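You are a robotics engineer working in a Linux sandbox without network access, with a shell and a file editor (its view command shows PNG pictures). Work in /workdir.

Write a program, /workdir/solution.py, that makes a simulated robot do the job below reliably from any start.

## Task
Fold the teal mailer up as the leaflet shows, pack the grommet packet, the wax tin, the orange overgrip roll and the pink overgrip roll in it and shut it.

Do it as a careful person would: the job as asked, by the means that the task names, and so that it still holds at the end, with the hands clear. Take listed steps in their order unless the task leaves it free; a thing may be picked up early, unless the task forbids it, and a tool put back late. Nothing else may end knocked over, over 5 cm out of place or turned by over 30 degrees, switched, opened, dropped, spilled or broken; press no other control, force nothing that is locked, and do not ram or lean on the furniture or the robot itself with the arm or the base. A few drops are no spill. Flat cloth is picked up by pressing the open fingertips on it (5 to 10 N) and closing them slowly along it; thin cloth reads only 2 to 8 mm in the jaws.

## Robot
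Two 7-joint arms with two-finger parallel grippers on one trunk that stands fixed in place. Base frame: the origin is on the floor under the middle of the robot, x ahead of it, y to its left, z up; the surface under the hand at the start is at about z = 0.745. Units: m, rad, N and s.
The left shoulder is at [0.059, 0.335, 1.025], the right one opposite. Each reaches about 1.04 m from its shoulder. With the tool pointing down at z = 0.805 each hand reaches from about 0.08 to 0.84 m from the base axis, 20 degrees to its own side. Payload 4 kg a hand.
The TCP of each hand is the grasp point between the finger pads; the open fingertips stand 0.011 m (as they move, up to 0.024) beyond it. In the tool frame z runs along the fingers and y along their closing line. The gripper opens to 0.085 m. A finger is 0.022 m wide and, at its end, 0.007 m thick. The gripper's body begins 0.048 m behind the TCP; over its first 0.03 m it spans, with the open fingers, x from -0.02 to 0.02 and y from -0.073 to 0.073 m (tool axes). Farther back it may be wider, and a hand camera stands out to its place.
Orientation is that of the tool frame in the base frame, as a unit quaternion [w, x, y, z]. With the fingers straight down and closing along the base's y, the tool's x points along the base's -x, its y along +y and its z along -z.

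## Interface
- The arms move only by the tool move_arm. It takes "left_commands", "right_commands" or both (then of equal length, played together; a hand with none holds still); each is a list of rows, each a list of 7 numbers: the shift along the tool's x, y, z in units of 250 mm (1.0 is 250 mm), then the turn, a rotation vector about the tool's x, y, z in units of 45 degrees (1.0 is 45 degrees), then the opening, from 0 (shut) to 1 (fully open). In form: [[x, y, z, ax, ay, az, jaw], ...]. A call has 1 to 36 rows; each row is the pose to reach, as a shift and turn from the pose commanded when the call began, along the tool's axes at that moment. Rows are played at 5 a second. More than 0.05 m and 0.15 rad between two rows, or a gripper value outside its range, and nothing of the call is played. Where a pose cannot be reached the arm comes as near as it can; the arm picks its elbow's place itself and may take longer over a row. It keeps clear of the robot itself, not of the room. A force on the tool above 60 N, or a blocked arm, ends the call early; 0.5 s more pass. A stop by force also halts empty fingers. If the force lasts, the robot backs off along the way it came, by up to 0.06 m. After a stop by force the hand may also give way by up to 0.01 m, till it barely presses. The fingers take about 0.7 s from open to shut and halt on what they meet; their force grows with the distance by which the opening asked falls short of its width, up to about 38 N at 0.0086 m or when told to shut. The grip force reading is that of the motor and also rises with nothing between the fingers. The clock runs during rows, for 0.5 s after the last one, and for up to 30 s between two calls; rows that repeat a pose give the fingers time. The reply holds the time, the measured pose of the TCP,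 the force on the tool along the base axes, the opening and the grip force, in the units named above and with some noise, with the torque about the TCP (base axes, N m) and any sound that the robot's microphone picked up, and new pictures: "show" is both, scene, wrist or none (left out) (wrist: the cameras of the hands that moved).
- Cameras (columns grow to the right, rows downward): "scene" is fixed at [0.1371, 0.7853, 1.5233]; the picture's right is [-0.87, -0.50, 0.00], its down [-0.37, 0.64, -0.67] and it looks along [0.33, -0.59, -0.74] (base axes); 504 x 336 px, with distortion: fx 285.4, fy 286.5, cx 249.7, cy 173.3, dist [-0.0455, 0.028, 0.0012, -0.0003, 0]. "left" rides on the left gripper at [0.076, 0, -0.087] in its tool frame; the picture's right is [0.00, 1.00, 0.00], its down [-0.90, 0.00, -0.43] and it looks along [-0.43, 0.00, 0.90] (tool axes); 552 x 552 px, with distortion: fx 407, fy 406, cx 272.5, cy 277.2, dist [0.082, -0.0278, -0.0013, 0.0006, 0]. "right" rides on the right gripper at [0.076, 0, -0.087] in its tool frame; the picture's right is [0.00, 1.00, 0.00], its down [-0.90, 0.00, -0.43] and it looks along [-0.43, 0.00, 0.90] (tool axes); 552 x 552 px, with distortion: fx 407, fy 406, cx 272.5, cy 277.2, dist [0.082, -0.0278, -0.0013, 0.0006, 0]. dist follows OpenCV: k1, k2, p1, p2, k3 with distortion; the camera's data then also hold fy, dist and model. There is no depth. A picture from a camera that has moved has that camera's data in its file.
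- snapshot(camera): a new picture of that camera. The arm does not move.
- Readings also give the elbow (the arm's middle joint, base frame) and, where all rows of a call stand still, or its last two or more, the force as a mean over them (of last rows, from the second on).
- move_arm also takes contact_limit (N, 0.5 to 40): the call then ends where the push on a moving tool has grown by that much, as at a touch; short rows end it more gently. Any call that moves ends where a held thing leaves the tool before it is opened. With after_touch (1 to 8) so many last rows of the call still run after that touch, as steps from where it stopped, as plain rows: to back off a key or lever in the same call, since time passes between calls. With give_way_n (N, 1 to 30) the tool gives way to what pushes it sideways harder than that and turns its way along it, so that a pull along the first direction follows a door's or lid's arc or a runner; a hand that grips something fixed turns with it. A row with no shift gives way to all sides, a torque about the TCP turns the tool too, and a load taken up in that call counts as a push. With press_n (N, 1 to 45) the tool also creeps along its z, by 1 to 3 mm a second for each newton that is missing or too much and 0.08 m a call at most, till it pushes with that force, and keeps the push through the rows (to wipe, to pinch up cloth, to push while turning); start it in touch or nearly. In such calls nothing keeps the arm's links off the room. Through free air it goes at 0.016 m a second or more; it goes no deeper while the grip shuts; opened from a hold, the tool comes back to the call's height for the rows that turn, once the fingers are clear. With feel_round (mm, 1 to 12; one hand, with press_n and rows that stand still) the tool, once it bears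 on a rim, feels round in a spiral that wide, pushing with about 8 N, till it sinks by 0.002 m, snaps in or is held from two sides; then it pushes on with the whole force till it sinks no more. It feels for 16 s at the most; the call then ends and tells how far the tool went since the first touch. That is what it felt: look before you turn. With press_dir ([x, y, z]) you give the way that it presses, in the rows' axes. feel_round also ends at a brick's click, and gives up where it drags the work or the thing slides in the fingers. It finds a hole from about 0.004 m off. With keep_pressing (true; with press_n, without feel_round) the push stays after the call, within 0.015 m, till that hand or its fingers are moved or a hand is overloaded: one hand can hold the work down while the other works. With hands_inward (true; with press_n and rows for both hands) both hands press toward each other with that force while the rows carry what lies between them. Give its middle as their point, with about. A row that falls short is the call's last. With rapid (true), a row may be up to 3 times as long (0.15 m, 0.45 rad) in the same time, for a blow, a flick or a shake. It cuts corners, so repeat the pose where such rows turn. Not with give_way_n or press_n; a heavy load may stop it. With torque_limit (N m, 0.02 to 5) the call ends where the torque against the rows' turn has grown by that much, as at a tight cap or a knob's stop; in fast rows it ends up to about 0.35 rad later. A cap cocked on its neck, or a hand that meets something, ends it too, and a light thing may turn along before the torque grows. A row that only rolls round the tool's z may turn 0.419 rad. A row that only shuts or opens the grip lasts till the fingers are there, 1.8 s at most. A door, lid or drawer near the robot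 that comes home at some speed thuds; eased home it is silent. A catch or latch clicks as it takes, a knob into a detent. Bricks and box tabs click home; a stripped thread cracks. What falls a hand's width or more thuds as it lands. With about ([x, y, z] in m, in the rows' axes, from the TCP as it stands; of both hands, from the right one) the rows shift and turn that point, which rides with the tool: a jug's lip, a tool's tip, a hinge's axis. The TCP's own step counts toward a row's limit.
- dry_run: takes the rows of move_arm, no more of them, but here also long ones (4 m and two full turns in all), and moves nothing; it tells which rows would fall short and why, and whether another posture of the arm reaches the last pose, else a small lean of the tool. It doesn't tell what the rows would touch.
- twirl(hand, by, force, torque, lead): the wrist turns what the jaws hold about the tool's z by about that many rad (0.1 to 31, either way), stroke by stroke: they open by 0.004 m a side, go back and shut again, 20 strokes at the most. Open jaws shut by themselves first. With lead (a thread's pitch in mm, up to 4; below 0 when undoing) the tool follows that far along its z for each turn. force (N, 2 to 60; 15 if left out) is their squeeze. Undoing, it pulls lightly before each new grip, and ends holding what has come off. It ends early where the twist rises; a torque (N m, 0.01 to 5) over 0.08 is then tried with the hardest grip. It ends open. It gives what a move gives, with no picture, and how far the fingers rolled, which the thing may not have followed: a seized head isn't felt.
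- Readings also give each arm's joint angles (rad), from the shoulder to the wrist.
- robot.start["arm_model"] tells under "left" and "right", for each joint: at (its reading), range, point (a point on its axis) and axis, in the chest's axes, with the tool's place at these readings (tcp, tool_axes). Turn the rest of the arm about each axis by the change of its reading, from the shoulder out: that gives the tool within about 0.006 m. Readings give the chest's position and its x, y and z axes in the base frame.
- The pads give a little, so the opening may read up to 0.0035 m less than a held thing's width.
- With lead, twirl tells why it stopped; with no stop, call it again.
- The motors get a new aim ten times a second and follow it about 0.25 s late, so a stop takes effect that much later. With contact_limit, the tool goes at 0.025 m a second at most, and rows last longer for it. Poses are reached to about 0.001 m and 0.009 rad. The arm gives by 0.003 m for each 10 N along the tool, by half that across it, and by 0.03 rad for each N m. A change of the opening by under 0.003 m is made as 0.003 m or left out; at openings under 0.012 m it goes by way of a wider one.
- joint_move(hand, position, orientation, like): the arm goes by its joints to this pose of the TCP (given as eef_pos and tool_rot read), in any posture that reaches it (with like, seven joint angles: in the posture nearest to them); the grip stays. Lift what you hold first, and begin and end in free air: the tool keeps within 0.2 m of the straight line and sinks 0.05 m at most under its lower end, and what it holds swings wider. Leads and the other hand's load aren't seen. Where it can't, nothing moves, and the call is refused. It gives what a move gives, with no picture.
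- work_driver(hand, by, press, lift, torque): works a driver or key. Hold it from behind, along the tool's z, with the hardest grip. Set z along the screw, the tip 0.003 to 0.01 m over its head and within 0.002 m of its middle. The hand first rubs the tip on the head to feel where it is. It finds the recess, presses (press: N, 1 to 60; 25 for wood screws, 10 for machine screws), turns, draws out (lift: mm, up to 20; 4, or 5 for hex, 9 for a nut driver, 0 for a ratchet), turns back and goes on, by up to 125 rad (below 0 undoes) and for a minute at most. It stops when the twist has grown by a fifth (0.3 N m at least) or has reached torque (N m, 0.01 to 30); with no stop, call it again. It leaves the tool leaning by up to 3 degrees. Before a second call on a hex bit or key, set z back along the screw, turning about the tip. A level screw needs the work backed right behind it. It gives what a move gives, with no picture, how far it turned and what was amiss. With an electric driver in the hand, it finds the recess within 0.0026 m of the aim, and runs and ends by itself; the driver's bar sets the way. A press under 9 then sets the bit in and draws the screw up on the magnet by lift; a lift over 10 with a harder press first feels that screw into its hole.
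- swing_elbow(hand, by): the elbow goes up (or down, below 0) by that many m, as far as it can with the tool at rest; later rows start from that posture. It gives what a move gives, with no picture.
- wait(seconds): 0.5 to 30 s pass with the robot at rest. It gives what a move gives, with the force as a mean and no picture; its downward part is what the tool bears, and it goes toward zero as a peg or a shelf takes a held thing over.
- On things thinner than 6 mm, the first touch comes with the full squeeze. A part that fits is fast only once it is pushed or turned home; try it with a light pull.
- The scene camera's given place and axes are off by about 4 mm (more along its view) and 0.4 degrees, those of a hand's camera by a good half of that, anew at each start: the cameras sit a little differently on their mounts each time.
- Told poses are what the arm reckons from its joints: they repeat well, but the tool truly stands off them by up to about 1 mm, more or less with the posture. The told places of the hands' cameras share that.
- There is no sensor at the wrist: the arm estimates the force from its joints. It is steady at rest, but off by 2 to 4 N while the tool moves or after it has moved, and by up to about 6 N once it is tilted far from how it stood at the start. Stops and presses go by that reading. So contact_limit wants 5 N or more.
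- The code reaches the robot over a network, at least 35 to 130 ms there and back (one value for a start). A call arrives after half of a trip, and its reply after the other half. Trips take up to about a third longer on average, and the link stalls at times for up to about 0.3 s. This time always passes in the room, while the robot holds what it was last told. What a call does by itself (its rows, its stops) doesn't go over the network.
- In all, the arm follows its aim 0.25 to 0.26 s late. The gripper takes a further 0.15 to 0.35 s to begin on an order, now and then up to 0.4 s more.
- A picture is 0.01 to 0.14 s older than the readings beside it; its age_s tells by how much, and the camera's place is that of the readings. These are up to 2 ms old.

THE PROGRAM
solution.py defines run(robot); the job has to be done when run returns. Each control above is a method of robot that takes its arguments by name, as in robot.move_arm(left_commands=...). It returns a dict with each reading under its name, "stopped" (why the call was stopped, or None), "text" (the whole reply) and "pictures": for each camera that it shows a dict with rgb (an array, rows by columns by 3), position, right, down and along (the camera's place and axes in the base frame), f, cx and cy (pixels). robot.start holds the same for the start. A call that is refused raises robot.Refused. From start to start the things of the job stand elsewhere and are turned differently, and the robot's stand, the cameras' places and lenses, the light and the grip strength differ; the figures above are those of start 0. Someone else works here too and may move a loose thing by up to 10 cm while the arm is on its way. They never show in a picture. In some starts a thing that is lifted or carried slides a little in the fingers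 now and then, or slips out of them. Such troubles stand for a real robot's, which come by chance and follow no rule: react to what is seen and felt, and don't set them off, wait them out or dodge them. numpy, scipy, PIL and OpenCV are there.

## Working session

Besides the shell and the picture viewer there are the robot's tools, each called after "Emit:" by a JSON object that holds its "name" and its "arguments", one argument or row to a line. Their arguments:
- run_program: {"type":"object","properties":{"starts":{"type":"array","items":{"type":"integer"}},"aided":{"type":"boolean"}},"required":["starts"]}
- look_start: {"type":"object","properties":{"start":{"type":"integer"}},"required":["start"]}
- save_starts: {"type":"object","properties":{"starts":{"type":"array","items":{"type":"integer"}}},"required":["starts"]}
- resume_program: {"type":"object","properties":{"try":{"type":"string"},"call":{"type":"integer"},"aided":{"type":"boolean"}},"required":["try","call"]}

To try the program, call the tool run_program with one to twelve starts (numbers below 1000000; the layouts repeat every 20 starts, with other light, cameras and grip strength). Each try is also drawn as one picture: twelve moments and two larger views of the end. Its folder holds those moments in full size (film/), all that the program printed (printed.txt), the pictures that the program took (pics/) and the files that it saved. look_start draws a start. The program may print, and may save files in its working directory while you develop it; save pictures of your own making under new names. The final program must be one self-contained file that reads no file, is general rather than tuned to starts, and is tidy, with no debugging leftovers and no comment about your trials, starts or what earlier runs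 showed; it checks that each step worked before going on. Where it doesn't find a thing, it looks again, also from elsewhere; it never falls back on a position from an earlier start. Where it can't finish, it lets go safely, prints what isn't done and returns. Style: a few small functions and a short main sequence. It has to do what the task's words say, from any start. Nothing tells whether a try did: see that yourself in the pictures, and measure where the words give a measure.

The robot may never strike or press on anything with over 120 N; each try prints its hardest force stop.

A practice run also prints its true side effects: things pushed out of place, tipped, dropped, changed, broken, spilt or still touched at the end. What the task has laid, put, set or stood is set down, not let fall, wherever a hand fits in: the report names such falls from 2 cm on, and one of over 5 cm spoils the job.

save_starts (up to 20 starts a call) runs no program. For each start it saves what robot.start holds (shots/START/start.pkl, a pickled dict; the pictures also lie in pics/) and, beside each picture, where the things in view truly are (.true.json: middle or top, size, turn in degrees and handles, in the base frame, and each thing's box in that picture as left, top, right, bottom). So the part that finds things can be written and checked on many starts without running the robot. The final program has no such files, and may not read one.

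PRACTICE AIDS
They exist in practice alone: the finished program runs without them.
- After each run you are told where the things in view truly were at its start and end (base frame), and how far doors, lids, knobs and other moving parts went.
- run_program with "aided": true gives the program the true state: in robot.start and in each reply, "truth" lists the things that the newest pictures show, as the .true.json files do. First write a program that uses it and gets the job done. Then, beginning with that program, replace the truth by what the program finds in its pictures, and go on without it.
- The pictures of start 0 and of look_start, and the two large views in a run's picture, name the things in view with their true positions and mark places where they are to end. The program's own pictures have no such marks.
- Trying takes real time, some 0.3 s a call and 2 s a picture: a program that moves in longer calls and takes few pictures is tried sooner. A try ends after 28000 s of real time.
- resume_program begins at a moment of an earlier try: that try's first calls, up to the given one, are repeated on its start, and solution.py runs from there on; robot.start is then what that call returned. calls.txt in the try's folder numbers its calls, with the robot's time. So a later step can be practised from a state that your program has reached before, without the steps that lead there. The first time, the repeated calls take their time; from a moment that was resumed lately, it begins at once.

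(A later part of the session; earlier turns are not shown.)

Emit:
{"name": "run_program", "arguments": {
  "starts": [4002,4023,4045,4067,4091,4112,4136,4159,4168,4195,4217,4234]
}}

```text
start 4002: the program ran to its end; ended at 727 s after 444 calls; force stops 0; side effects: none; picture: runs/086_start4002/film.png
truly, at the start (base frame, m): teal mailer middle [0.363, 0.177, 0.746], turned -99.0 degrees; grommet packet middle [0.521, -0.2, 0.765], turned -177.0 degrees; teal mailer inside top [0.367, 0.177, 0.748], turned -99.0 degrees; wax tin middle [0.438, -0.198, 0.764], turned 179.0 degrees; orange overgrip roll middle [0.524, -0.1, 0.767], turned 179.0 degrees; pink overgrip roll middle [0.44, -0.098, 0.767], turned -161.0 degrees; order board middle [0.481, -0.151, 0.749], turned 179.0 degrees; teal mailer lid middle [0.556, 0.148, 0.746], turned to 0.0 degrees (shut 90.0, open 0.0); teal mailer back wall middle [0.46, 0.163, 0.746], turned to -0.0 degrees (shut 90.0, open 0.0); teal mailer left lid wing middle [0.575, 0.262, 0.746], turned to 0.0 degrees (shut 90.0, open 0.0); teal mailer right lid wing middle [0.54, 0.034, 0.746], turned to 0.0 degrees (shut 90.0, open 0.0); teal mailer tuck flap middle [0.647, 0.134, 0.746], turned to -0.0 degrees (shut 90.0, open 0.0); teal mailer left back ear middle [0.478, 0.291, 0.746], turned to 0.0 degrees (shut 90.0, open 0.0); teal mailer right back ear middle [0.439, 0.034, 0.746], turned to 0.0 degrees (shut 90.0, open 0.0); teal mailer left outer wall middle [0.384, 0.311, 0.746], turned to 0.0 degrees (shut 90.0, open 0.0); teal mailer right outer wall middle [0.343, 0.044, 0.746], turned to 0.0 degrees (shut 90.0, open 0.0)
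truly, at the end (base frame, m): teal mailer middle [0.544, 0.164, 0.746], turned -86.0 degrees; teal mailer right wall top middle [0.552, 0.065, 0.809], turned to 92.0 degrees (shut 90.0, open 0.0); teal mailer left wall top middle [0.537, 0.264, 0.809], turned to 91.4 degrees (shut 90.0, open 0.0); teal mailer right lid wing middle [0.551, 0.072, 0.784], turned to 89.0 degrees (shut 90.0, open 0.0); teal mailer right front ear middle [0.515, 0.062, 0.777], turned to 89.6 degrees (shut 90.0, open 0.0); teal mailer left lid wing middle [0.537, 0.257, 0.784], turned to 89.0 degrees (shut 90.0, open 0.0); teal mailer right outer wall middle [0.552, 0.061, 0.778], turned to 89.6 degrees (shut 90.0, open 0.0); teal mailer left front ear middle [0.5, 0.262, 0.777], turned to 89.6 degrees (shut 90.0, open 0.0); teal mailer right inner wall middle [0.551, 0.068, 0.778], turned to 87.3 degrees (shut 90.0, open 0.0); teal mailer lid middle [0.545, 0.165, 0.808], turned to 90.5 degrees (shut 90.0, open 0.0); teal mailer left outer wall middle [0.536, 0.268, 0.778], turned to 89.6 degrees (shut 90.0, open 0.0); teal mailer left inner wall middle [0.537, 0.261, 0.778], turned to 87.9 degrees (shut 90.0, open 0.0); teal mailer tuck flap middle [0.48, 0.16, 0.778], turned to 89.1 degrees (shut 90.0, open 0.0); teal mailer front wall middle [0.477, 0.159, 0.778], turned to 89.3 degrees (shut 90.0, open 0.0); teal mailer back wall middle [0.61, 0.169, 0.778], turned to 91.1 degrees (shut 90.0, open 0.0); order board middle [0.481, -0.151, 0.749], turned 179.0 degrees
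truly, parts that move: teal mailer lid turns from 90 (shut) to 0 (open) degrees: 0 at the start, -2 to 90.5 on the way, 90.5 at the end; teal mailer back wall turns from 90 (shut) to 0 (open) degrees: -0 at the start, -0.1 to 94.4 on the way, 91.1 at the end; teal mailer left lid wing turns from 90 (shut) to 0 (open) degrees: 0 at the start, 0 to 90.8 on the way, 89 at the end; teal mailer right lid wing turns from 90 (shut) to 0 (open) degrees: 0 at the start, 0 to 90.2 on the way, 89 at the end; teal mailer tuck flap turns from 90 (shut) to 0 (open) degrees: -0 at the start, -0 to 114.2 on the way, 89.1 at the end; teal mailer left back ear turns from 90 (shut) to 0 (open) degrees: 0 at the start, -1.3 to 156.7 on the way, 90 at the end; teal mailer right back ear turns from 90 (shut) to 0 (open) degrees: 0 at the start, -1.3 to 153.2 on the way, 89.6 at the end; teal mailer left outer wall turns from 90 (shut) to 0 (open) degrees: 0 at the start, 0 to 92.9 on the way, 89.6 at the end
The mailer is folded, packed and shut.

start 4023: the program ran to its end; ended at 765 s after 476 calls; force stops 0; side effects: none; picture: runs/086_start4023/film.png
truly, at the start (base frame, m): teal mailer middle [0.358, 0.216, 0.746], turned -75.0 degrees; grommet packet middle [0.345, -0.217, 0.765], turned 75.0 degrees; teal mailer inside top [0.362, 0.217, 0.748], turned -75.0 degrees; wax tin middle [0.373, -0.138, 0.764], turned 71.0 degrees; orange overgrip roll middle [0.439, -0.25, 0.767], turned 71.0 degrees; pink overgrip roll middle [0.467, -0.171, 0.767], turned 91.0 degrees; order board middle [0.404, -0.193, 0.749], turned 71.0 degrees; teal mailer right lid wing middle [0.577, 0.153, 0.746], turned to 0.0 degrees (shut 90.0, open 0.0); teal mailer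 back wall middle [0.453, 0.241, 0.746], turned to -0.0 degrees (shut 90.0, open 0.0); teal mailer right back ear middle [0.484, 0.115, 0.746], turned to 0.0 degrees (shut 90.0, open 0.0); teal mailer lid middle [0.546, 0.265, 0.746], turned to 0.0 degrees (shut 90.0, open 0.0); teal mailer right outer wall middle [0.392, 0.085, 0.746], turned to 0.0 degrees (shut 90.0, open 0.0); teal mailer tuck flap middle [0.636, 0.288, 0.746], turned to -0.0 degrees (shut 90.0, open 0.0); teal mailer right wall top middle [0.401, 0.052, 0.746], turned to 0.0 degrees (shut 90.0, open 0.0); teal mailer left lid wing middle [0.519, 0.377, 0.746], turned to 0.0 degrees (shut 90.0, open 0.0); red scrap tray middle [0.491, -0.425, 0.759], turned -90.0 degrees
truly, at the end (base frame, m): teal mailer middle [0.543, 0.165, 0.746], turned -86.0 degrees; teal mailer right wall top middle [0.55, 0.065, 0.809], turned to 92.1 degrees (shut 90.0, open 0.0); teal mailer left wall top middle [0.536, 0.265, 0.809], turned to 90.8 degrees (shut 90.0, open 0.0); teal mailer right lid wing middle [0.549, 0.073, 0.785], turned to 89.0 degrees (shut 90.0, open 0.0); teal mailer right front ear middle [0.513, 0.063, 0.777], turned to 89.6 degrees (shut 90.0, open 0.0); teal mailer left lid wing middle [0.536, 0.257, 0.785], turned to 89.0 degrees (shut 90.0, open 0.0); teal mailer lid middle [0.543, 0.165, 0.809], turned to 89.6 degrees (shut 90.0, open 0.0); teal mailer right outer wall middle [0.55, 0.062, 0.778], turned to 89.6 degrees (shut 90.0, open 0.0); teal mailer left front ear middle [0.499, 0.262, 0.777], turned to 89.6 degrees (shut 90.0, open 0.0); teal mailer right inner wall middle [0.55, 0.069, 0.778], turned to 87.2 degrees (shut 90.0, open 0.0); teal mailer left outer wall middle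 [0.536, 0.268, 0.778], turned to 89.6 degrees (shut 90.0, open 0.0); teal mailer left inner wall middle [0.536, 0.261, 0.778], turned to 88.5 degrees (shut 90.0, open 0.0); teal mailer tuck flap middle [0.479, 0.161, 0.78], turned to 90.0 degrees (shut 90.0, open 0.0); teal mailer front wall middle [0.476, 0.16, 0.778], turned to 89.3 degrees (shut 90.0, open 0.0); teal mailer back wall middle [0.609, 0.17, 0.778], turned to 91.0 degrees (shut 90.0, open 0.0); mailer leaflet middle [0.816, 0.206, 0.878], turned -89.0 degrees
truly, parts that move: teal mailer right lid wing turns from 90 (shut) to 0 (open) degrees: 0 at the start, 0 to 90.5 on the way, 89 at the end; teal mailer back wall turns from 90 (shut) to 0 (open) degrees: -0 at the start, -0.1 to 95 on the way, 91 at the end; teal mailer right back ear turns from 90 (shut) to 0 (open) degrees: 0 at the start, -1.2 to 153.8 on the way, 89.6 at the end; teal mailer lid turns from 90 (shut) to 0 (open) degrees: 0 at the start, -2.6 to 89.6 on the way, 89.6 at the end; teal mailer right outer wall turns from 90 (shut) to 0 (open) degrees: 0 at the start, 0 to 92.5 on the way, 89.6 at the end; teal mailer tuck flap turns from 90 (shut) to 0 (open) degrees: -0 at the start, -0 to 115.1 on the way, 90 at the end; teal mailer right wall top turns from 90 (shut) to 0 (open) degrees: 0 at the start, 0 to 98.9 on the way, 92.1 at the end; teal mailer left lid wing turns from 90 (shut) to 0 (open) degrees: 0 at the start, 0 to 90.6 on the way, 89 at the end
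Setback in 'pack': the fingers missed the orange overgrip roll.
The mailer is folded, packed and shut.

start 4045: the program ran to its end; ended at 783 s after 444 calls; force stops 0; side effects: none; picture: runs/086_start4045/film.png
truly, at the start (base frame, m): teal mailer middle [0.362, 0.158, 0.746], turned -78.0 degrees; grommet packet middle [0.454, -0.179, 0.765], turned -18.0 degrees; teal mailer inside top [0.366, 0.159, 0.748], turned -78.0 degrees; wax tin middle [0.531, -0.21, 0.764], turned -22.0 degrees; orange overgrip roll middle [0.416, -0.271, 0.767], turned -22.0 degrees; pink overgrip roll middle [0.494, -0.303, 0.767], turned -2.0 degrees; teal mailer right lid wing middle [0.578, 0.086, 0.746], turned to 0.0 degrees (shut 90.0, open 0.0); teal mailer right back ear middle [0.483, 0.051, 0.746], turned to 0.0 degrees (shut 90.0, open 0.0); teal mailer lid middle [0.552, 0.199, 0.746], turned to 0.0 degrees (shut 90.0, open 0.0); teal mailer back wall middle [0.458, 0.179, 0.746], turned to -0.0 degrees (shut 90.0, open 0.0); red scrap tray middle [0.491, -0.525, 0.759], turned -90.0 degrees; order board middle [0.474, -0.239, 0.749], turned -22.0 degrees; teal mailer right outer wall middle [0.39, 0.026, 0.746], turned to 0.0 degrees (shut 90.0, open 0.0); teal mailer tuck flap middle [0.643, 0.218, 0.746], turned to -0.0 degrees (shut 90.0, open 0.0); teal mailer right wall top middle [0.397, -0.008, 0.746], turned to 0.0 degrees (shut 90.0, open 0.0); teal mailer right inner wall middle [0.404, -0.041, 0.746], turned to 0.0 degrees (shut 90.0, open 0.0)
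truly, at the end (base frame, m): teal mailer middle [0.544, 0.163, 0.746], turned -86.0 degrees; teal mailer right wall top middle [0.552, 0.063, 0.809], turned to 91.7 degrees (shut 90.0, open 0.0); teal mailer left wall top middle [0.537, 0.263, 0.809], turned to 91.7 degrees (shut 90.0, open 0.0); teal mailer right lid wing middle [0.55, 0.071, 0.785], turned to 89.0 degrees (shut 90.0, open 0.0); teal mailer right front ear middle [0.515, 0.061, 0.777], turned to 89.6 degrees (shut 90.0, open 0.0); teal mailer left lid wing middle [0.537, 0.255, 0.785], turned to 89.0 degrees (shut 90.0, open 0.0); teal mailer lid middle [0.545, 0.163, 0.809], turned to 89.7 degrees (shut 90.0, open 0.0); teal mailer left front ear middle [0.5, 0.26, 0.777], turned to 89.6 degrees (shut 90.0, open 0.0); teal mailer right outer wall middle [0.552, 0.06, 0.778], turned to 89.6 degrees (shut 90.0, open 0.0); teal mailer right inner wall middle [0.551, 0.067, 0.778], turned to 87.7 degrees (shut 90.0, open 0.0); teal mailer left outer wall middle [0.537, 0.266, 0.778], turned to 89.6 degrees (shut 90.0, open 0.0); teal mailer left inner wall middle [0.537, 0.259, 0.778], turned to 87.7 degrees (shut 90.0, open 0.0); teal mailer tuck flap middle [0.48, 0.158, 0.779], turned to 89.9 degrees (shut 90.0, open 0.0); teal mailer front wall middle [0.477, 0.158, 0.778], turned to 89.2 degrees (shut 90.0, open 0.0); teal mailer back wall middle [0.61, 0.168, 0.778], turned to 91.1 degrees (shut 90.0, open 0.0); mailer leaflet middle [0.812, 0.062, 0.878], turned -92.0 degrees
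truly, parts that move: teal mailer right lid wing turns from 90 (shut) to 0 (open) degrees: 0 at the start, -0.3 to 90.7 on the way, 89 at the end; teal mailer right back ear turns from 90 (shut) to 0 (open) degrees: 0 at the start, -1.3 to 151.4 on the way, 89.6 at the end; teal mailer lid turns from 90 (shut) to 0 (open) degrees: 0 at the start, -2.1 to 89.7 on the way, 89.7 at the end; teal mailer back wall turns from 90 (shut) to 0 (open) degrees: -0 at the start, -0 to 95.9 on the way, 91.1 at the end; teal mailer right outer wall turns from 90 (shut) to 0 (open) degrees: 0 at the start, 0 to 90.4 on the way, 89.6 at the end; teal mailer tuck flap turns from 90 (shut) to 0 (open) degrees: -0 at the start, -0 to 109.5 on the way, 89.9 at the end; teal mailer right wall top turns from 90 (shut) to 0 (open) degrees: 0 at the start, 0 to 98 on the way, 91.7 at the end; teal mailer right inner wall turns from 90 (shut) to 0 (open) degrees: 0 at the start, 0 to 104.3 on the way, 87.7 at the end
The mailer is folded, packed and shut.

start 4067: the program ran to its end; ended at 801 s after 481 calls; force stops 1, the hardest at 60 N; side effects: none; picture: runs/086_start4067/film.png
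truly, at the start (base frame, m): teal mailer middle [0.459, 0.258, 0.746], turned -84.0 degrees; grommet packet middle [0.373, -0.117, 0.765], turned 87.0 degrees; teal mailer inside top [0.463, 0.258, 0.748], turned -84.0 degrees; wax tin middle [0.384, -0.034, 0.764], turned 83.0 degrees; orange overgrip roll middle [0.472, -0.13, 0.767], turned 83.0 degrees; pink overgrip roll middle [0.483, -0.046, 0.767], turned 103.0 degrees; teal mailer back wall middle [0.557, 0.267, 0.746], turned to -0.0 degrees (shut 90.0, open 0.0); teal mailer front wall middle [0.362, 0.248, 0.746], turned to 0.0 degrees (shut 90.0, open 0.0); teal mailer right outer wall middle [0.473, 0.123, 0.746], turned to 0.0 degrees (shut 90.0, open 0.0); teal mailer right back ear middle [0.568, 0.138, 0.746], turned to 0.0 degrees (shut 90.0, open 0.0); teal mailer left outer wall middle [0.446, 0.392, 0.746], turned to 0.0 degrees (shut 90.0, open 0.0); teal mailer left back ear middle [0.543, 0.396, 0.746], turned to 0.0 degrees (shut 90.0, open 0.0); order board middle [0.426, -0.082, 0.749], turned 83.0 degrees; teal mailer right wall top middle [0.476, 0.089, 0.746], turned to 0.0 degrees (shut 90.0, open 0.0); teal mailer right front ear middle [0.376, 0.119, 0.746], turned to -0.0 degrees (shut 90.0, open 0.0); teal mailer lid middle [0.653, 0.277, 0.746], turned to 0.0 degrees (shut 90.0, open 0.0)
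truly, at the end (base frame, m): teal mailer middle [0.545, 0.166, 0.746], turned -86.0 degrees; teal mailer right wall top middle [0.552, 0.066, 0.809], turned to 92.9 degrees (shut 90.0, open 0.0); teal mailer left wall top middle [0.538, 0.266, 0.809], turned to 91.5 degrees (shut 90.0, open 0.0); teal mailer right lid wing middle [0.551, 0.074, 0.784], turned to 89.0 degrees (shut 90.0, open 0.0); teal mailer right front ear middle [0.515, 0.063, 0.777], turned to 89.6 degrees (shut 90.0, open 0.0); teal mailer left lid wing middle [0.539, 0.258, 0.784], turned to 89.0 degrees (shut 90.0, open 0.0); teal mailer left front ear middle [0.502, 0.263, 0.777], turned to 89.6 degrees (shut 90.0, open 0.0); teal mailer right outer wall middle [0.552, 0.063, 0.778], turned to 89.6 degrees (shut 90.0, open 0.0); teal mailer lid middle [0.546, 0.166, 0.808], turned to 90.6 degrees (shut 90.0, open 0.0); teal mailer right inner wall middle [0.552, 0.07, 0.778], turned to 86.5 degrees (shut 90.0, open 0.0); teal mailer left outer wall middle [0.538, 0.269, 0.778], turned to 89.6 degrees (shut 90.0, open 0.0); teal mailer left inner wall middle [0.539, 0.262, 0.778], turned to 87.8 degrees (shut 90.0, open 0.0); teal mailer tuck flap middle [0.482, 0.161, 0.778], turned to 89.0 degrees (shut 90.0, open 0.0); teal mailer front wall middle [0.479, 0.161, 0.778], turned to 89.4 degrees (shut 90.0, open 0.0); teal mailer back wall middle [0.611, 0.17, 0.778], turned to 90.9 degrees (shut 90.0, open 0.0); order board middle [0.426, -0.081, 0.749], turned 83.0 degrees
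truly, parts that move: teal mailer back wall turns from 90 (shut) to 0 (open) degrees: -0 at the start, -0 to 94.6 on the way, 90.9 at the end; teal mailer front wall turns from 90 (shut) to 0 (open) degrees: 0 at the start, 0 to 90.6 on the way, 89.4 at the end; teal mailer right outer wall turns from 90 (shut) to 0 (open) degrees: 0 at the start, 0 to 92.1 on the way, 89.6 at the end; teal mailer right back ear turns from 90 (shut) to 0 (open) degrees: 0 at the start, -1.2 to 154.5 on the way, 89.6 at the end; teal mailer left outer wall turns from 90 (shut) to 0 (open) degrees: 0 at the start, 0 to 92.9 on the way, 89.6 at the end; teal mailer left back ear turns from 90 (shut) to 0 (open) degrees: 0 at the start, -1.2 to 156.3 on the way, 89.6 at the end; teal mailer right wall top turns from 90 (shut) to 0 (open) degrees: 0 at the start, -0.1 to 99.2 on the way, 92.9 at the end; teal mailer right front ear turns from 90 (shut) to 0 (open) degrees: -0 at the start, -0.9 to 153.8 on the way, 89.6 at the end
Setback in 'fold_front': stopped in row 7 (left hand): the force on the tool passed its limit at 60 N (the readings are from after the stop); the commanded pose is now the measured one.
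The mailer is folded, packed and shut.

start 4091: the program ran to its end; ended at 810 s after 486 calls; force stops 0; side effects: none; picture: runs/086_start4091/film.png
truly, at the start (base frame, m): teal mailer middle [0.457, 0.202, 0.746], turned -92.0 degrees; grommet packet middle [0.446, -0.135, 0.765], turned 1.0 degrees; teal mailer inside top [0.461, 0.201, 0.748], turned -92.0 degrees; wax tin middle [0.529, -0.139, 0.764], turned -3.0 degrees; orange overgrip roll middle [0.441, -0.235, 0.767], turned -3.0 degrees; pink overgrip roll middle [0.525, -0.239, 0.767], turned 17.0 degrees; order board middle [0.485, -0.185, 0.749], turned -3.0 degrees; teal mailer back wall middle [0.555, 0.197, 0.746], turned to -0.0 degrees (shut 90.0, open 0.0); teal mailer right back ear middle [0.548, 0.068, 0.746], turned to 0.0 degrees (shut 90.0, open 0.0); teal mailer right outer wall middle [0.451, 0.067, 0.746], turned to 0.0 degrees (shut 90.0, open 0.0); teal mailer lid middle [0.651, 0.193, 0.746], turned to 0.0 degrees (shut 90.0, open 0.0); teal mailer right wall top middle [0.449, 0.032, 0.746], turned to 0.0 degrees (shut 90.0, open 0.0); teal mailer right lid wing middle [0.648, 0.078, 0.746], turned to 0.0 degrees (shut 90.0, open 0.0); teal mailer front wall middle [0.359, 0.206, 0.746], turned to 0.0 degrees (shut 90.0, open 0.0); teal mailer right inner wall middle [0.448, -0.002, 0.746], turned to 0.0 degrees (shut 90.0, open 0.0); teal mailer left back ear middle [0.559, 0.327, 0.746], turned to 0.0 degrees (shut 90.0, open 0.0)
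truly, at the end (base frame, m): teal mailer middle [0.543, 0.164, 0.746], turned -87.0 degrees; teal mailer right wall top middle [0.549, 0.064, 0.809], turned to 91.8 degrees (shut 90.0, open 0.0); teal mailer left wall top middle [0.537, 0.264, 0.809], turned to 91.4 degrees (shut 90.0, open 0.0); teal mailer right lid wing middle [0.548, 0.072, 0.784], turned to 89.0 degrees (shut 90.0, open 0.0); teal mailer right front ear middle [0.512, 0.062, 0.777], turned to 89.6 degrees (shut 90.0, open 0.0); teal mailer left lid wing middle [0.537, 0.257, 0.784], turned to 89.0 degrees (shut 90.0, open 0.0); teal mailer right outer wall middle [0.549, 0.061, 0.778], turned to 89.6 degrees (shut 90.0, open 0.0); teal mailer lid middle [0.543, 0.164, 0.808], turned to 90.6 degrees (shut 90.0, open 0.0); teal mailer right inner wall middle [0.549, 0.068, 0.778], turned to 87.5 degrees (shut 90.0, open 0.0); teal mailer left front ear middle [0.5, 0.262, 0.777], turned to 89.6 degrees (shut 90.0, open 0.0); teal mailer left outer wall middle [0.537, 0.268, 0.778], turned to 89.6 degrees (shut 90.0, open 0.0); teal mailer left inner wall middle [0.537, 0.261, 0.778], turned to 88.0 degrees (shut 90.0, open 0.0); teal mailer front wall middle [0.476, 0.161, 0.778], turned to 89.2 degrees (shut 90.0, open 0.0); teal mailer tuck flap middle [0.479, 0.161, 0.777], turned to 89.0 degrees (shut 90.0, open 0.0); teal mailer back wall middle [0.609, 0.168, 0.778], turned to 91.1 degrees (shut 90.0, open 0.0); order board middle [0.485, -0.185, 0.749], turned -3.0 degrees
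truly, parts that move: teal mailer back wall turns from 90 (shut) to 0 (open) degrees: -0 at the start, -0.1 to 93.6 on the way, 91.1 at the end; teal mailer right back ear turns from 90 (shut) to 0 (open) degrees: 0 at the start, -1.2 to 155.4 on the way, 89.6 at the end; teal mailer right outer wall turns from 90 (shut) to 0 (open) degrees: 0 at the start, 0 to 92.4 on the way, 89.6 at the end; teal mailer lid turns from 90 (shut) to 0 (open) degrees: 0 at the start, -2.6 to 90.6 on the way, 90.6 at the end; teal mailer right wall top turns from 90 (shut) to 0 (open) degrees: 0 at the start, 0 to 99.2 on the way, 91.8 at the end; teal mailer right lid wing turns from 90 (shut) to 0 (open) degrees: 0 at the start, -0.1 to 90.1 on the way, 89 at the end; teal mailer front wall turns from 90 (shut) to 0 (open) degrees: 0 at the start, 0 to 91 on the way, 89.2 at the end; teal mailer right inner wall turns from 90 (shut) to 0 (open) degrees: 0 at the start, 0 to 104.8 on the way, 87.5 at the end
Setback in 'pack': the fingers missed the wax tin.
The mailer is folded, packed and shut.

start 4112: the program ran to its end; ended at 796 s after 477 calls; force stops 0; side effects: none; picture: runs/086_start4112/film.png
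truly, at the start (base frame, m): teal mailer middle [0.365, 0.259, 0.746], turned -80.0 degrees; grommet packet middle [0.429, -0.137, 0.765], turned 100.0 degrees; teal mailer inside top [0.369, 0.26, 0.748], turned -80.0 degrees; wax tin middle [0.419, -0.053, 0.764], turned 96.0 degrees; orange overgrip roll middle [0.528, -0.126, 0.767], turned 96.0 degrees; pink overgrip roll middle [0.519, -0.042, 0.767], turned 116.0 degrees; teal mailer lid middle [0.556, 0.293, 0.746], turned to 0.0 degrees (shut 90.0, open 0.0); teal mailer back wall middle [0.461, 0.276, 0.746], turned to -0.0 degrees (shut 90.0, open 0.0); teal mailer tuck flap middle [0.648, 0.31, 0.746], turned to -0.0 degrees (shut 90.0, open 0.0); teal mailer left lid wing middle [0.537, 0.407, 0.746], turned to 0.0 degrees (shut 90.0, open 0.0); teal mailer right lid wing middle [0.578, 0.18, 0.746], turned to 0.0 degrees (shut 90.0, open 0.0); teal mailer left back ear middle [0.437, 0.404, 0.746], turned to 0.0 degrees (shut 90.0, open 0.0); teal mailer right back ear middle [0.483, 0.148, 0.746], turned to 0.0 degrees (shut 90.0, open 0.0); mailer leaflet middle [0.816, 0.248, 0.878], turned -85.0 degrees; teal mailer left outer wall middle [0.341, 0.392, 0.746], turned to 0.0 degrees (shut 90.0, open 0.0); order board middle [0.472, -0.09, 0.749], turned 96.0 degrees
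truly, at the end (base frame, m): teal mailer middle [0.544, 0.166, 0.746], turned -86.0 degrees; teal mailer right wall top middle [0.551, 0.066, 0.809], turned to 91.8 degrees (shut 90.0, open 0.0); teal mailer left wall top middle [0.537, 0.266, 0.809], turned to 90.8 degrees (shut 90.0, open 0.0); teal mailer right lid wing middle [0.549, 0.073, 0.785], turned to 89.0 degrees (shut 90.0, open 0.0); teal mailer right front ear middle [0.514, 0.063, 0.777], turned to 89.6 degrees (shut 90.0, open 0.0); teal mailer left lid wing middle [0.537, 0.258, 0.785], turned to 89.0 degrees (shut 90.0, open 0.0); teal mailer lid middle [0.544, 0.166, 0.809], turned to 89.7 degrees (shut 90.0, open 0.0); teal mailer left front ear middle [0.5, 0.263, 0.777], turned to 89.6 degrees (shut 90.0, open 0.0); teal mailer right outer wall middle [0.551, 0.062, 0.778], turned to 89.6 degrees (shut 90.0, open 0.0); teal mailer right inner wall middle [0.55, 0.069, 0.778], turned to 87.6 degrees (shut 90.0, open 0.0); teal mailer left outer wall middle [0.537, 0.269, 0.778], turned to 89.6 degrees (shut 90.0, open 0.0); teal mailer left inner wall middle [0.538, 0.262, 0.778], turned to 88.6 degrees (shut 90.0, open 0.0); teal mailer tuck flap middle [0.48, 0.161, 0.779], turned to 90.0 degrees (shut 90.0, open 0.0); teal mailer front wall middle [0.477, 0.161, 0.778], turned to 89.1 degrees (shut 90.0, open 0.0); teal mailer back wall middle [0.61, 0.17, 0.778], turned to 91.2 degrees (shut 90.0, open 0.0); order board middle [0.473, -0.089, 0.749], turned 96.0 degrees
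truly, parts that move: teal mailer lid turns from 90 (shut) to 0 (open) degrees: 0 at the start, -1.7 to 89.7 on the way, 89.7 at the end; teal mailer back wall turns from 90 (shut) to 0 (open) degrees: -0 at the start, -0 to 92.8 on the way, 91.2 at the end; teal mailer tuck flap turns from 90 (shut) to 0 (open) degrees: -0 at the start, -0 to 115.5 on the way, 90 at the end; teal mailer left lid wing turns from 90 (shut) to 0 (open) degrees: 0 at the start, 0 to 91.2 on the way, 89 at the end; teal mailer right lid wing turns from 90 (shut) to 0 (open) degrees: 0 at the start, 0 to 90.5 on the way, 89 at the end; teal mailer left back ear turns from 90 (shut) to 0 (open) degrees: 0 at the start, -1.2 to 155.7 on the way, 89.6 at the end; teal mailer right back ear turns from 90 (shut) to 0 (open) degrees: 0 at the start, -1.2 to 155.5 on the way, 89.6 at the end; teal mailer left outer wall turns from 90 (shut) to 0 (open) degrees: 0 at the start, 0 to 91.8 on the way, 89.6 at the end
Setback in 'pack': something is in the way at the grommet packet.
The mailer is folded, packed and shut.

start 4136: the program ran to its end; ended at 753 s after 445 calls; force stops 0; side effects: none; picture: runs/086_start4136/film.png
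truly, at the start (base frame, m): teal mailer middle [0.357, 0.196, 0.746], turned -90.0 degrees; grommet packet middle [0.316, -0.123, 0.765], turned -3.0 degrees; teal mailer inside top [0.361, 0.196, 0.748], turned -90.0 degrees; wax tin middle [0.4, -0.133, 0.764], turned -7.0 degrees; orange overgrip roll middle [0.305, -0.222, 0.767], turned -7.0 degrees; pink overgrip roll middle [0.388, -0.232, 0.767], turned 13.0 degrees; teal mailer lid middle [0.552, 0.197, 0.746], turned to 0.0 degrees (shut 90.0, open 0.0); teal mailer right lid wing middle [0.554, 0.081, 0.746], turned to 0.0 degrees (shut 90.0, open 0.0); teal mailer back wall middle [0.455, 0.196, 0.746], turned to -0.0 degrees (shut 90.0, open 0.0); teal mailer right back ear middle [0.454, 0.067, 0.746], turned to 0.0 degrees (shut 90.0, open 0.0); teal mailer tuck flap middle [0.644, 0.197, 0.746], turned to -0.0 degrees (shut 90.0, open 0.0); order board middle [0.352, -0.175, 0.749], turned -7.0 degrees; teal mailer left lid wing middle [0.553, 0.312, 0.746], turned to 0.0 degrees (shut 90.0, open 0.0); teal mailer right outer wall middle [0.358, 0.061, 0.746], turned to 0.0 degrees (shut 90.0, open 0.0); teal mailer left back ear middle [0.454, 0.326, 0.746], turned to 0.0 degrees (shut 90.0, open 0.0); teal mailer right wall top middle [0.358, 0.026, 0.746], turned to 0.0 degrees (shut 90.0, open 0.0)
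truly, at the end (base frame, m): teal mailer middle [0.546, 0.166, 0.746], turned -86.0 degrees; teal mailer right wall top middle [0.553, 0.066, 0.809], turned to 92.1 degrees (shut 90.0, open 0.0); teal mailer left wall top middle [0.539, 0.266, 0.809], turned to 91.7 degrees (shut 90.0, open 0.0); teal mailer right lid wing middle [0.552, 0.074, 0.784], turned to 89.0 degrees (shut 90.0, open 0.0); teal mailer right front ear middle [0.516, 0.064, 0.777], turned to 89.6 degrees (shut 90.0, open 0.0); teal mailer left lid wing middle [0.539, 0.258, 0.784], turned to 89.0 degrees (shut 90.0, open 0.0); teal mailer right outer wall middle [0.553, 0.063, 0.778], turned to 89.6 degrees (shut 90.0, open 0.0); teal mailer right inner wall middle [0.553, 0.07, 0.778], turned to 87.3 degrees (shut 90.0, open 0.0); teal mailer lid middle [0.546, 0.166, 0.808], turned to 90.8 degrees (shut 90.0, open 0.0); teal mailer left front ear middle [0.502, 0.263, 0.777], turned to 89.6 degrees (shut 90.0, open 0.0); teal mailer left outer wall middle [0.538, 0.269, 0.778], turned to 89.6 degrees (shut 90.0, open 0.0); teal mailer left inner wall middle [0.539, 0.262, 0.778], turned to 87.7 degrees (shut 90.0, open 0.0); teal mailer tuck flap middle [0.482, 0.162, 0.778], turned to 88.8 degrees (shut 90.0, open 0.0); teal mailer front wall middle [0.479, 0.161, 0.778], turned to 89.4 degrees (shut 90.0, open 0.0); teal mailer back wall middle [0.612, 0.171, 0.778], turned to 90.7 degrees (shut 90.0, open 0.0); mailer leaflet middle [0.794, 0.224, 0.878], turned -88.0 degrees
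truly, parts that move: teal mailer lid turns from 90 (shut) to 0 (open) degrees: 0 at the start, -2.1 to 90.8 on the way, 90.8 at the end; teal mailer right lid wing turns from 90 (shut) to 0 (open) degrees: 0 at the start, -0.1 to 90.3 on the way, 89 at the end; teal mailer back wall turns from 90 (shut) to 0 (open) degrees: -0 at the start, -0.1 to 94.4 on the way, 90.7 at the end; teal mailer right back ear turns from 90 (shut) to 0 (open) degrees: 0 at the start, -1.2 to 153.5 on the way, 89.6 at the end; teal mailer tuck flap turns from 90 (shut) to 0 (open) degrees: -0 at the start, -0 to 109.4 on the way, 88.8 at the end; teal mailer left lid wing turns from 90 (shut) to 0 (open) degrees: 0 at the start, 0 to 91.1 on the way, 89 at the end; teal mailer right outer wall turns from 90 (shut) to 0 (open) degrees: 0 at the start, 0 to 92.2 on the way, 89.6 at the end; teal mailer left back ear turns from 90 (shut) to 0 (open) degrees: 0 at the start, -1.2 to 155 on the way, 89.6 at the end
The mailer is folded, packed and shut.

start 4159: the program ran to its end; ended at 730 s after 443 calls; force stops 0; side effects: none; picture: runs/086_start4159/film.png
truly, at the start (base frame, m): teal mailer middle [0.457, 0.238, 0.746], turned -96.0 degrees; grommet packet middle [0.406, -0.124, 0.765], turned 13.0 degrees; teal mailer inside top [0.461, 0.238, 0.748], turned -96.0 degrees; wax tin middle [0.488, -0.11, 0.764], turned 9.0 degrees; orange overgrip roll middle [0.422, -0.222, 0.767], turned 9.0 degrees; pink overgrip roll middle [0.505, -0.209, 0.767], turned 29.0 degrees; teal mailer back wall middle [0.555, 0.228, 0.746], turned to -0.0 degrees (shut 90.0, open 0.0); teal mailer front wall middle [0.36, 0.249, 0.746], turned to 0.0 degrees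 (shut 90.0, open 0.0); teal mailer left outer wall middle [0.472, 0.373, 0.746], turned to 0.0 degrees (shut 90.0, open 0.0); teal mailer left back ear middle [0.567, 0.357, 0.746], turned to 0.0 degrees (shut 90.0, open 0.0); teal mailer right outer wall middle [0.443, 0.104, 0.746], turned to 0.0 degrees (shut 90.0, open 0.0); teal mailer right back ear middle [0.54, 0.099, 0.746], turned to 0.0 degrees (shut 90.0, open 0.0); teal mailer lid middle [0.651, 0.218, 0.746], turned to 0.0 degrees (shut 90.0, open 0.0); teal mailer left wall top middle [0.475, 0.407, 0.746], turned to 0.0 degrees (shut 90.0, open 0.0); teal mailer left front ear middle [0.375, 0.378, 0.746], turned to -0.0 degrees (shut 90.0, open 0.0); teal mailer right wall top middle [0.439, 0.069, 0.746], turned to 0.0 degrees (shut 90.0, open 0.0)
truly, at the end (base frame, m): teal mailer middle [0.544, 0.165, 0.746], turned -86.0 degrees; teal mailer right wall top middle [0.55, 0.065, 0.809], turned to 92.3 degrees (shut 90.0, open 0.0); teal mailer left wall top middle [0.538, 0.265, 0.809], turned to 92.0 degrees (shut 90.0, open 0.0); teal mailer right lid wing middle [0.549, 0.072, 0.784], turned to 89.0 degrees (shut 90.0, open 0.0); teal mailer right front ear middle [0.513, 0.062, 0.777], turned to 89.6 degrees (shut 90.0, open 0.0); teal mailer left lid wing middle [0.538, 0.257, 0.784], turned to 89.0 degrees (shut 90.0, open 0.0); teal mailer right outer wall middle [0.55, 0.061, 0.778], turned to 89.6 degrees (shut 90.0, open 0.0); teal mailer lid middle [0.544, 0.165, 0.808], turned to 90.5 degrees (shut 90.0, open 0.0); teal mailer right inner wall middle [0.55, 0.068, 0.778], turned to 87.1 degrees (shut 90.0, open 0.0); teal mailer left front ear middle [0.501, 0.262, 0.777], turned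 to 89.6 degrees (shut 90.0, open 0.0); teal mailer left outer wall middle [0.537, 0.268, 0.778], turned to 89.6 degrees (shut 90.0, open 0.0); teal mailer left inner wall middle [0.538, 0.261, 0.778], turned to 87.4 degrees (shut 90.0, open 0.0); teal mailer tuck flap middle [0.48, 0.161, 0.778], turned to 89.2 degrees (shut 90.0, open 0.0); teal mailer front wall middle [0.477, 0.161, 0.778], turned to 89.4 degrees (shut 90.0, open 0.0); teal mailer back wall middle [0.61, 0.169, 0.778], turned to 91.0 degrees (shut 90.0, open 0.0); order board middle [0.455, -0.164, 0.749], turned 9.0 degrees
truly, parts that move: teal mailer back wall turns from 90 (shut) to 0 (open) degrees: -0 at the start, -0.1 to 94.5 on the way, 91 at the end; teal mailer front wall turns from 90 (shut) to 0 (open) degrees: 0 at the start, 0 to 90.6 on the way, 89.4 at the end; teal mailer left outer wall turns from 90 (shut) to 0 (open) degrees: 0 at the start, 0 to 92.2 on the way, 89.6 at the end; teal mailer left back ear turns from 90 (shut) to 0 (open) degrees: 0 at the start, -1.3 to 155.7 on the way, 89.6 at the end; teal mailer right outer wall turns from 90 (shut) to 0 (open) degrees: 0 at the start, -0.1 to 92 on the way, 89.6 at the end; teal mailer right back ear turns from 90 (shut) to 0 (open) degrees: 0 at the start, -1.3 to 154.4 on the way, 89.6 at the end; teal mailer lid turns from 90 (shut) to 0 (open) degrees: 0 at the start, -2 to 90.5 on the way, 90.5 at the end; teal mailer left wall top turns from 90 (shut) to 0 (open) degrees: 0 at the start, 0 to 98.8 on the way, 92 at the end
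The mailer is folded, packed and shut.

start 4168: the program ran to its end; ended at 733 s after 445 calls; force stops 0; side effects: none; picture: runs/086_start4168/film.png
truly, at the start (base frame, m): teal mailer middle [0.361, 0.313, 0.746], turned -85.0 degrees; grommet packet middle [0.426, -0.178, 0.765], turned -134.0 degrees; teal mailer inside top [0.365, 0.313, 0.748], turned -85.0 degrees; wax tin middle [0.363, -0.234, 0.764], turned -138.0 degrees; orange overgrip roll middle [0.359, -0.104, 0.767], turned -138.0 degrees; pink overgrip roll middle [0.296, -0.16, 0.767], turned -118.0 degrees; order board middle [0.362, -0.17, 0.749], turned -138.0 degrees; teal mailer back wall middle [0.459, 0.321, 0.746], turned to -0.0 degrees (shut 90.0, open 0.0); teal mailer right back ear middle [0.468, 0.191, 0.746], turned to 0.0 degrees (shut 90.0, open 0.0); red scrap tray middle [0.491, -0.425, 0.759], turned -90.0 degrees; teal mailer lid middle [0.555, 0.329, 0.746], turned to 0.0 degrees (shut 90.0, open 0.0); teal mailer right lid wing middle [0.566, 0.214, 0.746], turned to 0.0 degrees (shut 90.0, open 0.0); teal mailer right outer wall middle [0.372, 0.178, 0.746], turned to 0.0 degrees (shut 90.0, open 0.0); teal mailer right wall top middle [0.375, 0.143, 0.746], turned to 0.0 degrees (shut 90.0, open 0.0); teal mailer right inner wall middle [0.378, 0.109, 0.746], turned to 0.0 degrees (shut 90.0, open 0.0); teal mailer left back ear middle [0.446, 0.45, 0.746], turned to 0.0 degrees (shut 90.0, open 0.0)
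truly, at the end (base frame, m): teal mailer middle [0.545, 0.164, 0.746], turned -85.0 degrees; teal mailer right wall top middle [0.554, 0.064, 0.809], turned to 92.8 degrees (shut 90.0, open 0.0); teal mailer left wall top middle [0.537, 0.263, 0.809], turned to 92.2 degrees (shut 90.0, open 0.0); teal mailer right lid wing middle [0.552, 0.071, 0.785], turned to 89.0 degrees (shut 90.0, open 0.0); teal mailer right front ear middle [0.517, 0.061, 0.777], turned to 89.6 degrees (shut 90.0, open 0.0); teal mailer left lid wing middle [0.537, 0.256, 0.785], turned to 89.0 degrees (shut 90.0, open 0.0); teal mailer right outer wall middle [0.554, 0.06, 0.778], turned to 89.6 degrees (shut 90.0, open 0.0); teal mailer lid middle [0.546, 0.164, 0.808], turned to 90.2 degrees (shut 90.0, open 0.0); teal mailer right inner wall middle [0.553, 0.068, 0.778], turned to 86.6 degrees (shut 90.0, open 0.0); teal mailer left front ear middle [0.5, 0.26, 0.777], turned to 89.6 degrees (shut 90.0, open 0.0); teal mailer left outer wall middle [0.537, 0.267, 0.778], turned to 89.6 degrees (shut 90.0, open 0.0); teal mailer left inner wall middle [0.538, 0.26, 0.778], turned to 87.2 degrees (shut 90.0, open 0.0); teal mailer tuck flap middle [0.482, 0.158, 0.779], turned to 89.4 degrees (shut 90.0, open 0.0); teal mailer front wall middle [0.479, 0.158, 0.778], turned to 89.3 degrees (shut 90.0, open 0.0); teal mailer back wall middle [0.611, 0.169, 0.778], turned to 91.0 degrees (shut 90.0, open 0.0); order board middle [0.362, -0.17, 0.749], turned -138.0 degrees
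truly, parts that move: teal mailer back wall turns from 90 (shut) to 0 (open) degrees: -0 at the start, -0.1 to 94.6 on the way, 91 at the end; teal mailer right back ear turns from 90 (shut) to 0 (open) degrees: 0 at the start, -1.2 to 154.8 on the way, 89.6 at the end; teal mailer lid turns from 90 (shut) to 0 (open) degrees: 0 at the start, -2 to 90.2 on the way, 90.2 at the end; teal mailer right lid wing turns from 90 (shut) to 0 (open) degrees: 0 at the start, 0 to 90.4 on the way, 89 at the end; teal mailer right outer wall turns from 90 (shut) to 0 (open) degrees: 0 at the start, 0 to 92.2 on the way, 89.6 at the end; teal mailer right wall top turns from 90 (shut) to 0 (open) degrees: 0 at the start, 0 to 99.3 on the way, 92.8 at the end; teal mailer right inner wall turns from 90 (shut) to 0 (open) degrees: 0 at the start, 0 to 103.2 on the way, 86.6 at the end; teal mailer left back ear turns from 90 (shut) to 0 (open) degrees: 0 at the start, -1.3 to 156.6 on the way, 89.8 at the end
The mailer is folded, packed and shut.

start 4195: the program ran to its end; ended at 752 s after 447 calls; force stops 0; side effects: none; picture: runs/086_start4195/film.png
truly, at the start (base frame, m): teal mailer middle [0.361, 0.267, 0.746], turned -93.0 degrees; grommet packet middle [0.406, -0.172, 0.765], turned 98.0 degrees; teal mailer inside top [0.365, 0.266, 0.748], turned -93.0 degrees; wax tin middle [0.401, -0.088, 0.764], turned 94.0 degrees; orange overgrip roll middle [0.506, -0.165, 0.767], turned 94.0 degrees; pink overgrip roll middle [0.501, -0.082, 0.767], turned 114.0 degrees; teal mailer left lid wing middle [0.563, 0.371, 0.746], turned to 0.0 degrees (shut 90.0, open 0.0); teal mailer left back ear middle [0.465, 0.391, 0.746], turned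 to 0.0 degrees (shut 90.0, open 0.0); teal mailer lid middle [0.555, 0.255, 0.746], turned to 0.0 degrees (shut 90.0, open 0.0); teal mailer back wall middle [0.459, 0.261, 0.746], turned to -0.0 degrees (shut 90.0, open 0.0); order board middle [0.452, -0.127, 0.749], turned 94.0 degrees; teal mailer tuck flap middle [0.647, 0.25, 0.746], turned to -0.0 degrees (shut 90.0, open 0.0); teal mailer left outer wall middle [0.368, 0.401, 0.746], turned to 0.0 degrees (shut 90.0, open 0.0); teal mailer left wall top middle [0.37, 0.436, 0.746], turned to 0.0 degrees (shut 90.0, open 0.0); mailer leaflet middle [0.796, 0.299, 0.878], turned -94.0 degrees; teal mailer left inner wall middle [0.372, 0.47, 0.746], turned to 0.0 degrees (shut 90.0, open 0.0)
truly, at the end (base frame, m): teal mailer middle [0.544, 0.164, 0.746], turned -86.0 degrees; teal mailer right wall top middle [0.55, 0.064, 0.809], turned to 93.3 degrees (shut 90.0, open 0.0); teal mailer left wall top middle [0.538, 0.264, 0.809], turned to 91.4 degrees (shut 90.0, open 0.0); teal mailer right lid wing middle [0.549, 0.071, 0.784], turned to 89.0 degrees (shut 90.0, open 0.0); teal mailer right front ear middle [0.513, 0.061, 0.777], turned to 89.6 degrees (shut 90.0, open 0.0); teal mailer left lid wing middle [0.537, 0.256, 0.784], turned to 89.0 degrees (shut 90.0, open 0.0); teal mailer lid middle [0.544, 0.164, 0.808], turned to 90.0 degrees (shut 90.0, open 0.0); teal mailer right outer wall middle [0.551, 0.06, 0.778], turned to 89.6 degrees (shut 90.0, open 0.0); teal mailer left front ear middle [0.501, 0.261, 0.777], turned to 89.6 degrees (shut 90.0, open 0.0); teal mailer right inner wall middle [0.55, 0.068, 0.778], turned to 86.1 degrees (shut 90.0, open 0.0); teal mailer left outer wall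 middle [0.537, 0.267, 0.778], turned to 89.6 degrees (shut 90.0, open 0.0); teal mailer left inner wall middle [0.538, 0.26, 0.778], turned to 88.0 degrees (shut 90.0, open 0.0); teal mailer tuck flap middle [0.48, 0.16, 0.779], turned to 89.6 degrees (shut 90.0, open 0.0); teal mailer front wall middle [0.477, 0.159, 0.778], turned to 89.1 degrees (shut 90.0, open 0.0); teal mailer back wall middle [0.61, 0.168, 0.778], turned to 91.2 degrees (shut 90.0, open 0.0); order board middle [0.452, -0.127, 0.749], turned 94.0 degrees
truly, parts that move: teal mailer left lid wing turns from 90 (shut) to 0 (open) degrees: 0 at the start, 0 to 91 on the way, 89 at the end; teal mailer left back ear turns from 90 (shut) to 0 (open) degrees: 0 at the start, -1.3 to 154.9 on the way, 89.7 at the end; teal mailer lid turns from 90 (shut) to 0 (open) degrees: 0 at the start, -1.7 to 90 on the way, 90 at the end; teal mailer back wall turns from 90 (shut) to 0 (open) degrees: -0 at the start, -0.1 to 94.3 on the way, 91.2 at the end; teal mailer tuck flap turns from 90 (shut) to 0 (open) degrees: -0 at the start, -0 to 112.9 on the way, 89.6 at the end; teal mailer left outer wall turns from 90 (shut) to 0 (open) degrees: 0 at the start, 0 to 91.2 on the way, 89.6 at the end; teal mailer left wall top turns from 90 (shut) to 0 (open) degrees: 0 at the start, -1.1 to 98.7 on the way, 91.4 at the end; teal mailer left inner wall turns from 90 (shut) to 0 (open) degrees: 0 at the start, 0 to 103 on the way, 88 at the end
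The mailer is folded, packed and shut.

start 4217: the program ran to its end; ended at 756 s after 452 calls; force stops 0; side effects: none; picture: runs/086_start4217/film.png
truly, at the start (base frame, m): teal mailer middle [0.366, 0.119, 0.746], turned -108.0 degrees; grommet packet middle [0.534, -0.302, 0.765], turned -154.0 degrees; teal mailer inside top [0.37, 0.118, 0.748], turned -108.0 degrees; wax tin middle [0.456, -0.333, 0.764], turned -158.0 degrees; orange overgrip roll middle [0.497, -0.209, 0.767], turned -158.0 degrees; pink overgrip roll middle [0.419, -0.24, 0.767], turned -138.0 degrees; teal mailer right outer wall middle [0.324, -0.01, 0.746], turned to 0.0 degrees (shut 90.0, open 0.0); teal mailer right back ear middle [0.418, -0.035, 0.746], turned to 0.0 degrees (shut 90.0, open 0.0); teal mailer right wall top middle [0.313, -0.043, 0.746], turned to 0.0 degrees (shut 90.0, open 0.0); teal mailer back wall middle [0.459, 0.088, 0.746], turned to -0.0 degrees (shut 90.0, open 0.0); teal mailer right inner wall middle [0.303, -0.075, 0.746], turned to 0.0 degrees (shut 90.0, open 0.0); teal mailer right front ear middle [0.234, 0.025, 0.746], turned to -0.0 degrees (shut 90.0, open 0.0); teal mailer front wall middle [0.273, 0.149, 0.746], turned to 0.0 degrees (shut 90.0, open 0.0); teal mailer right lid wing middle [0.517, -0.052, 0.746], turned to 0.0 degrees (shut 90.0, open 0.0); order board middle [0.477, -0.273, 0.749], turned -158.0 degrees; teal mailer lid middle [0.551, 0.059, 0.746], turned to 0.0 degrees (shut 90.0, open 0.0)
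truly, at the end (base frame, m): teal mailer middle [0.545, 0.164, 0.746], turned -86.0 degrees; teal mailer right wall top middle [0.552, 0.064, 0.809], turned to 92.6 degrees (shut 90.0, open 0.0); teal mailer left wall top middle [0.537, 0.264, 0.809], turned to 92.1 degrees (shut 90.0, open 0.0); teal mailer right lid wing middle [0.551, 0.072, 0.784], turned to 89.0 degrees (shut 90.0, open 0.0); teal mailer right front ear middle [0.515, 0.061, 0.777], turned to 89.6 degrees (shut 90.0, open 0.0); teal mailer left lid wing middle [0.538, 0.256, 0.784], turned to 89.0 degrees (shut 90.0, open 0.0); teal mailer left front ear middle [0.501, 0.261, 0.777], turned to 89.6 degrees (shut 90.0, open 0.0); teal mailer right outer wall middle [0.552, 0.061, 0.778], turned to 89.6 degrees (shut 90.0, open 0.0); teal mailer lid middle [0.545, 0.164, 0.808], turned to 90.7 degrees (shut 90.0, open 0.0); teal mailer right inner wall middle [0.552, 0.068, 0.778], turned to 86.8 degrees (shut 90.0, open 0.0); teal mailer left outer wall middle [0.537, 0.267, 0.778], turned to 89.6 degrees (shut 90.0, open 0.0); teal mailer left inner wall middle [0.538, 0.26, 0.778], turned to 87.2 degrees (shut 90.0, open 0.0); teal mailer tuck flap middle [0.481, 0.159, 0.778], turned to 88.9 degrees (shut 90.0, open 0.0); teal mailer front wall middle [0.478, 0.159, 0.778], turned to 89.5 degrees (shut 90.0, open 0.0); teal mailer back wall middle [0.61, 0.169, 0.778], turned to 90.8 degrees (shut 90.0, open 0.0); mailer leaflet middle [0.803, 0.133, 0.878], turned -98.0 degrees
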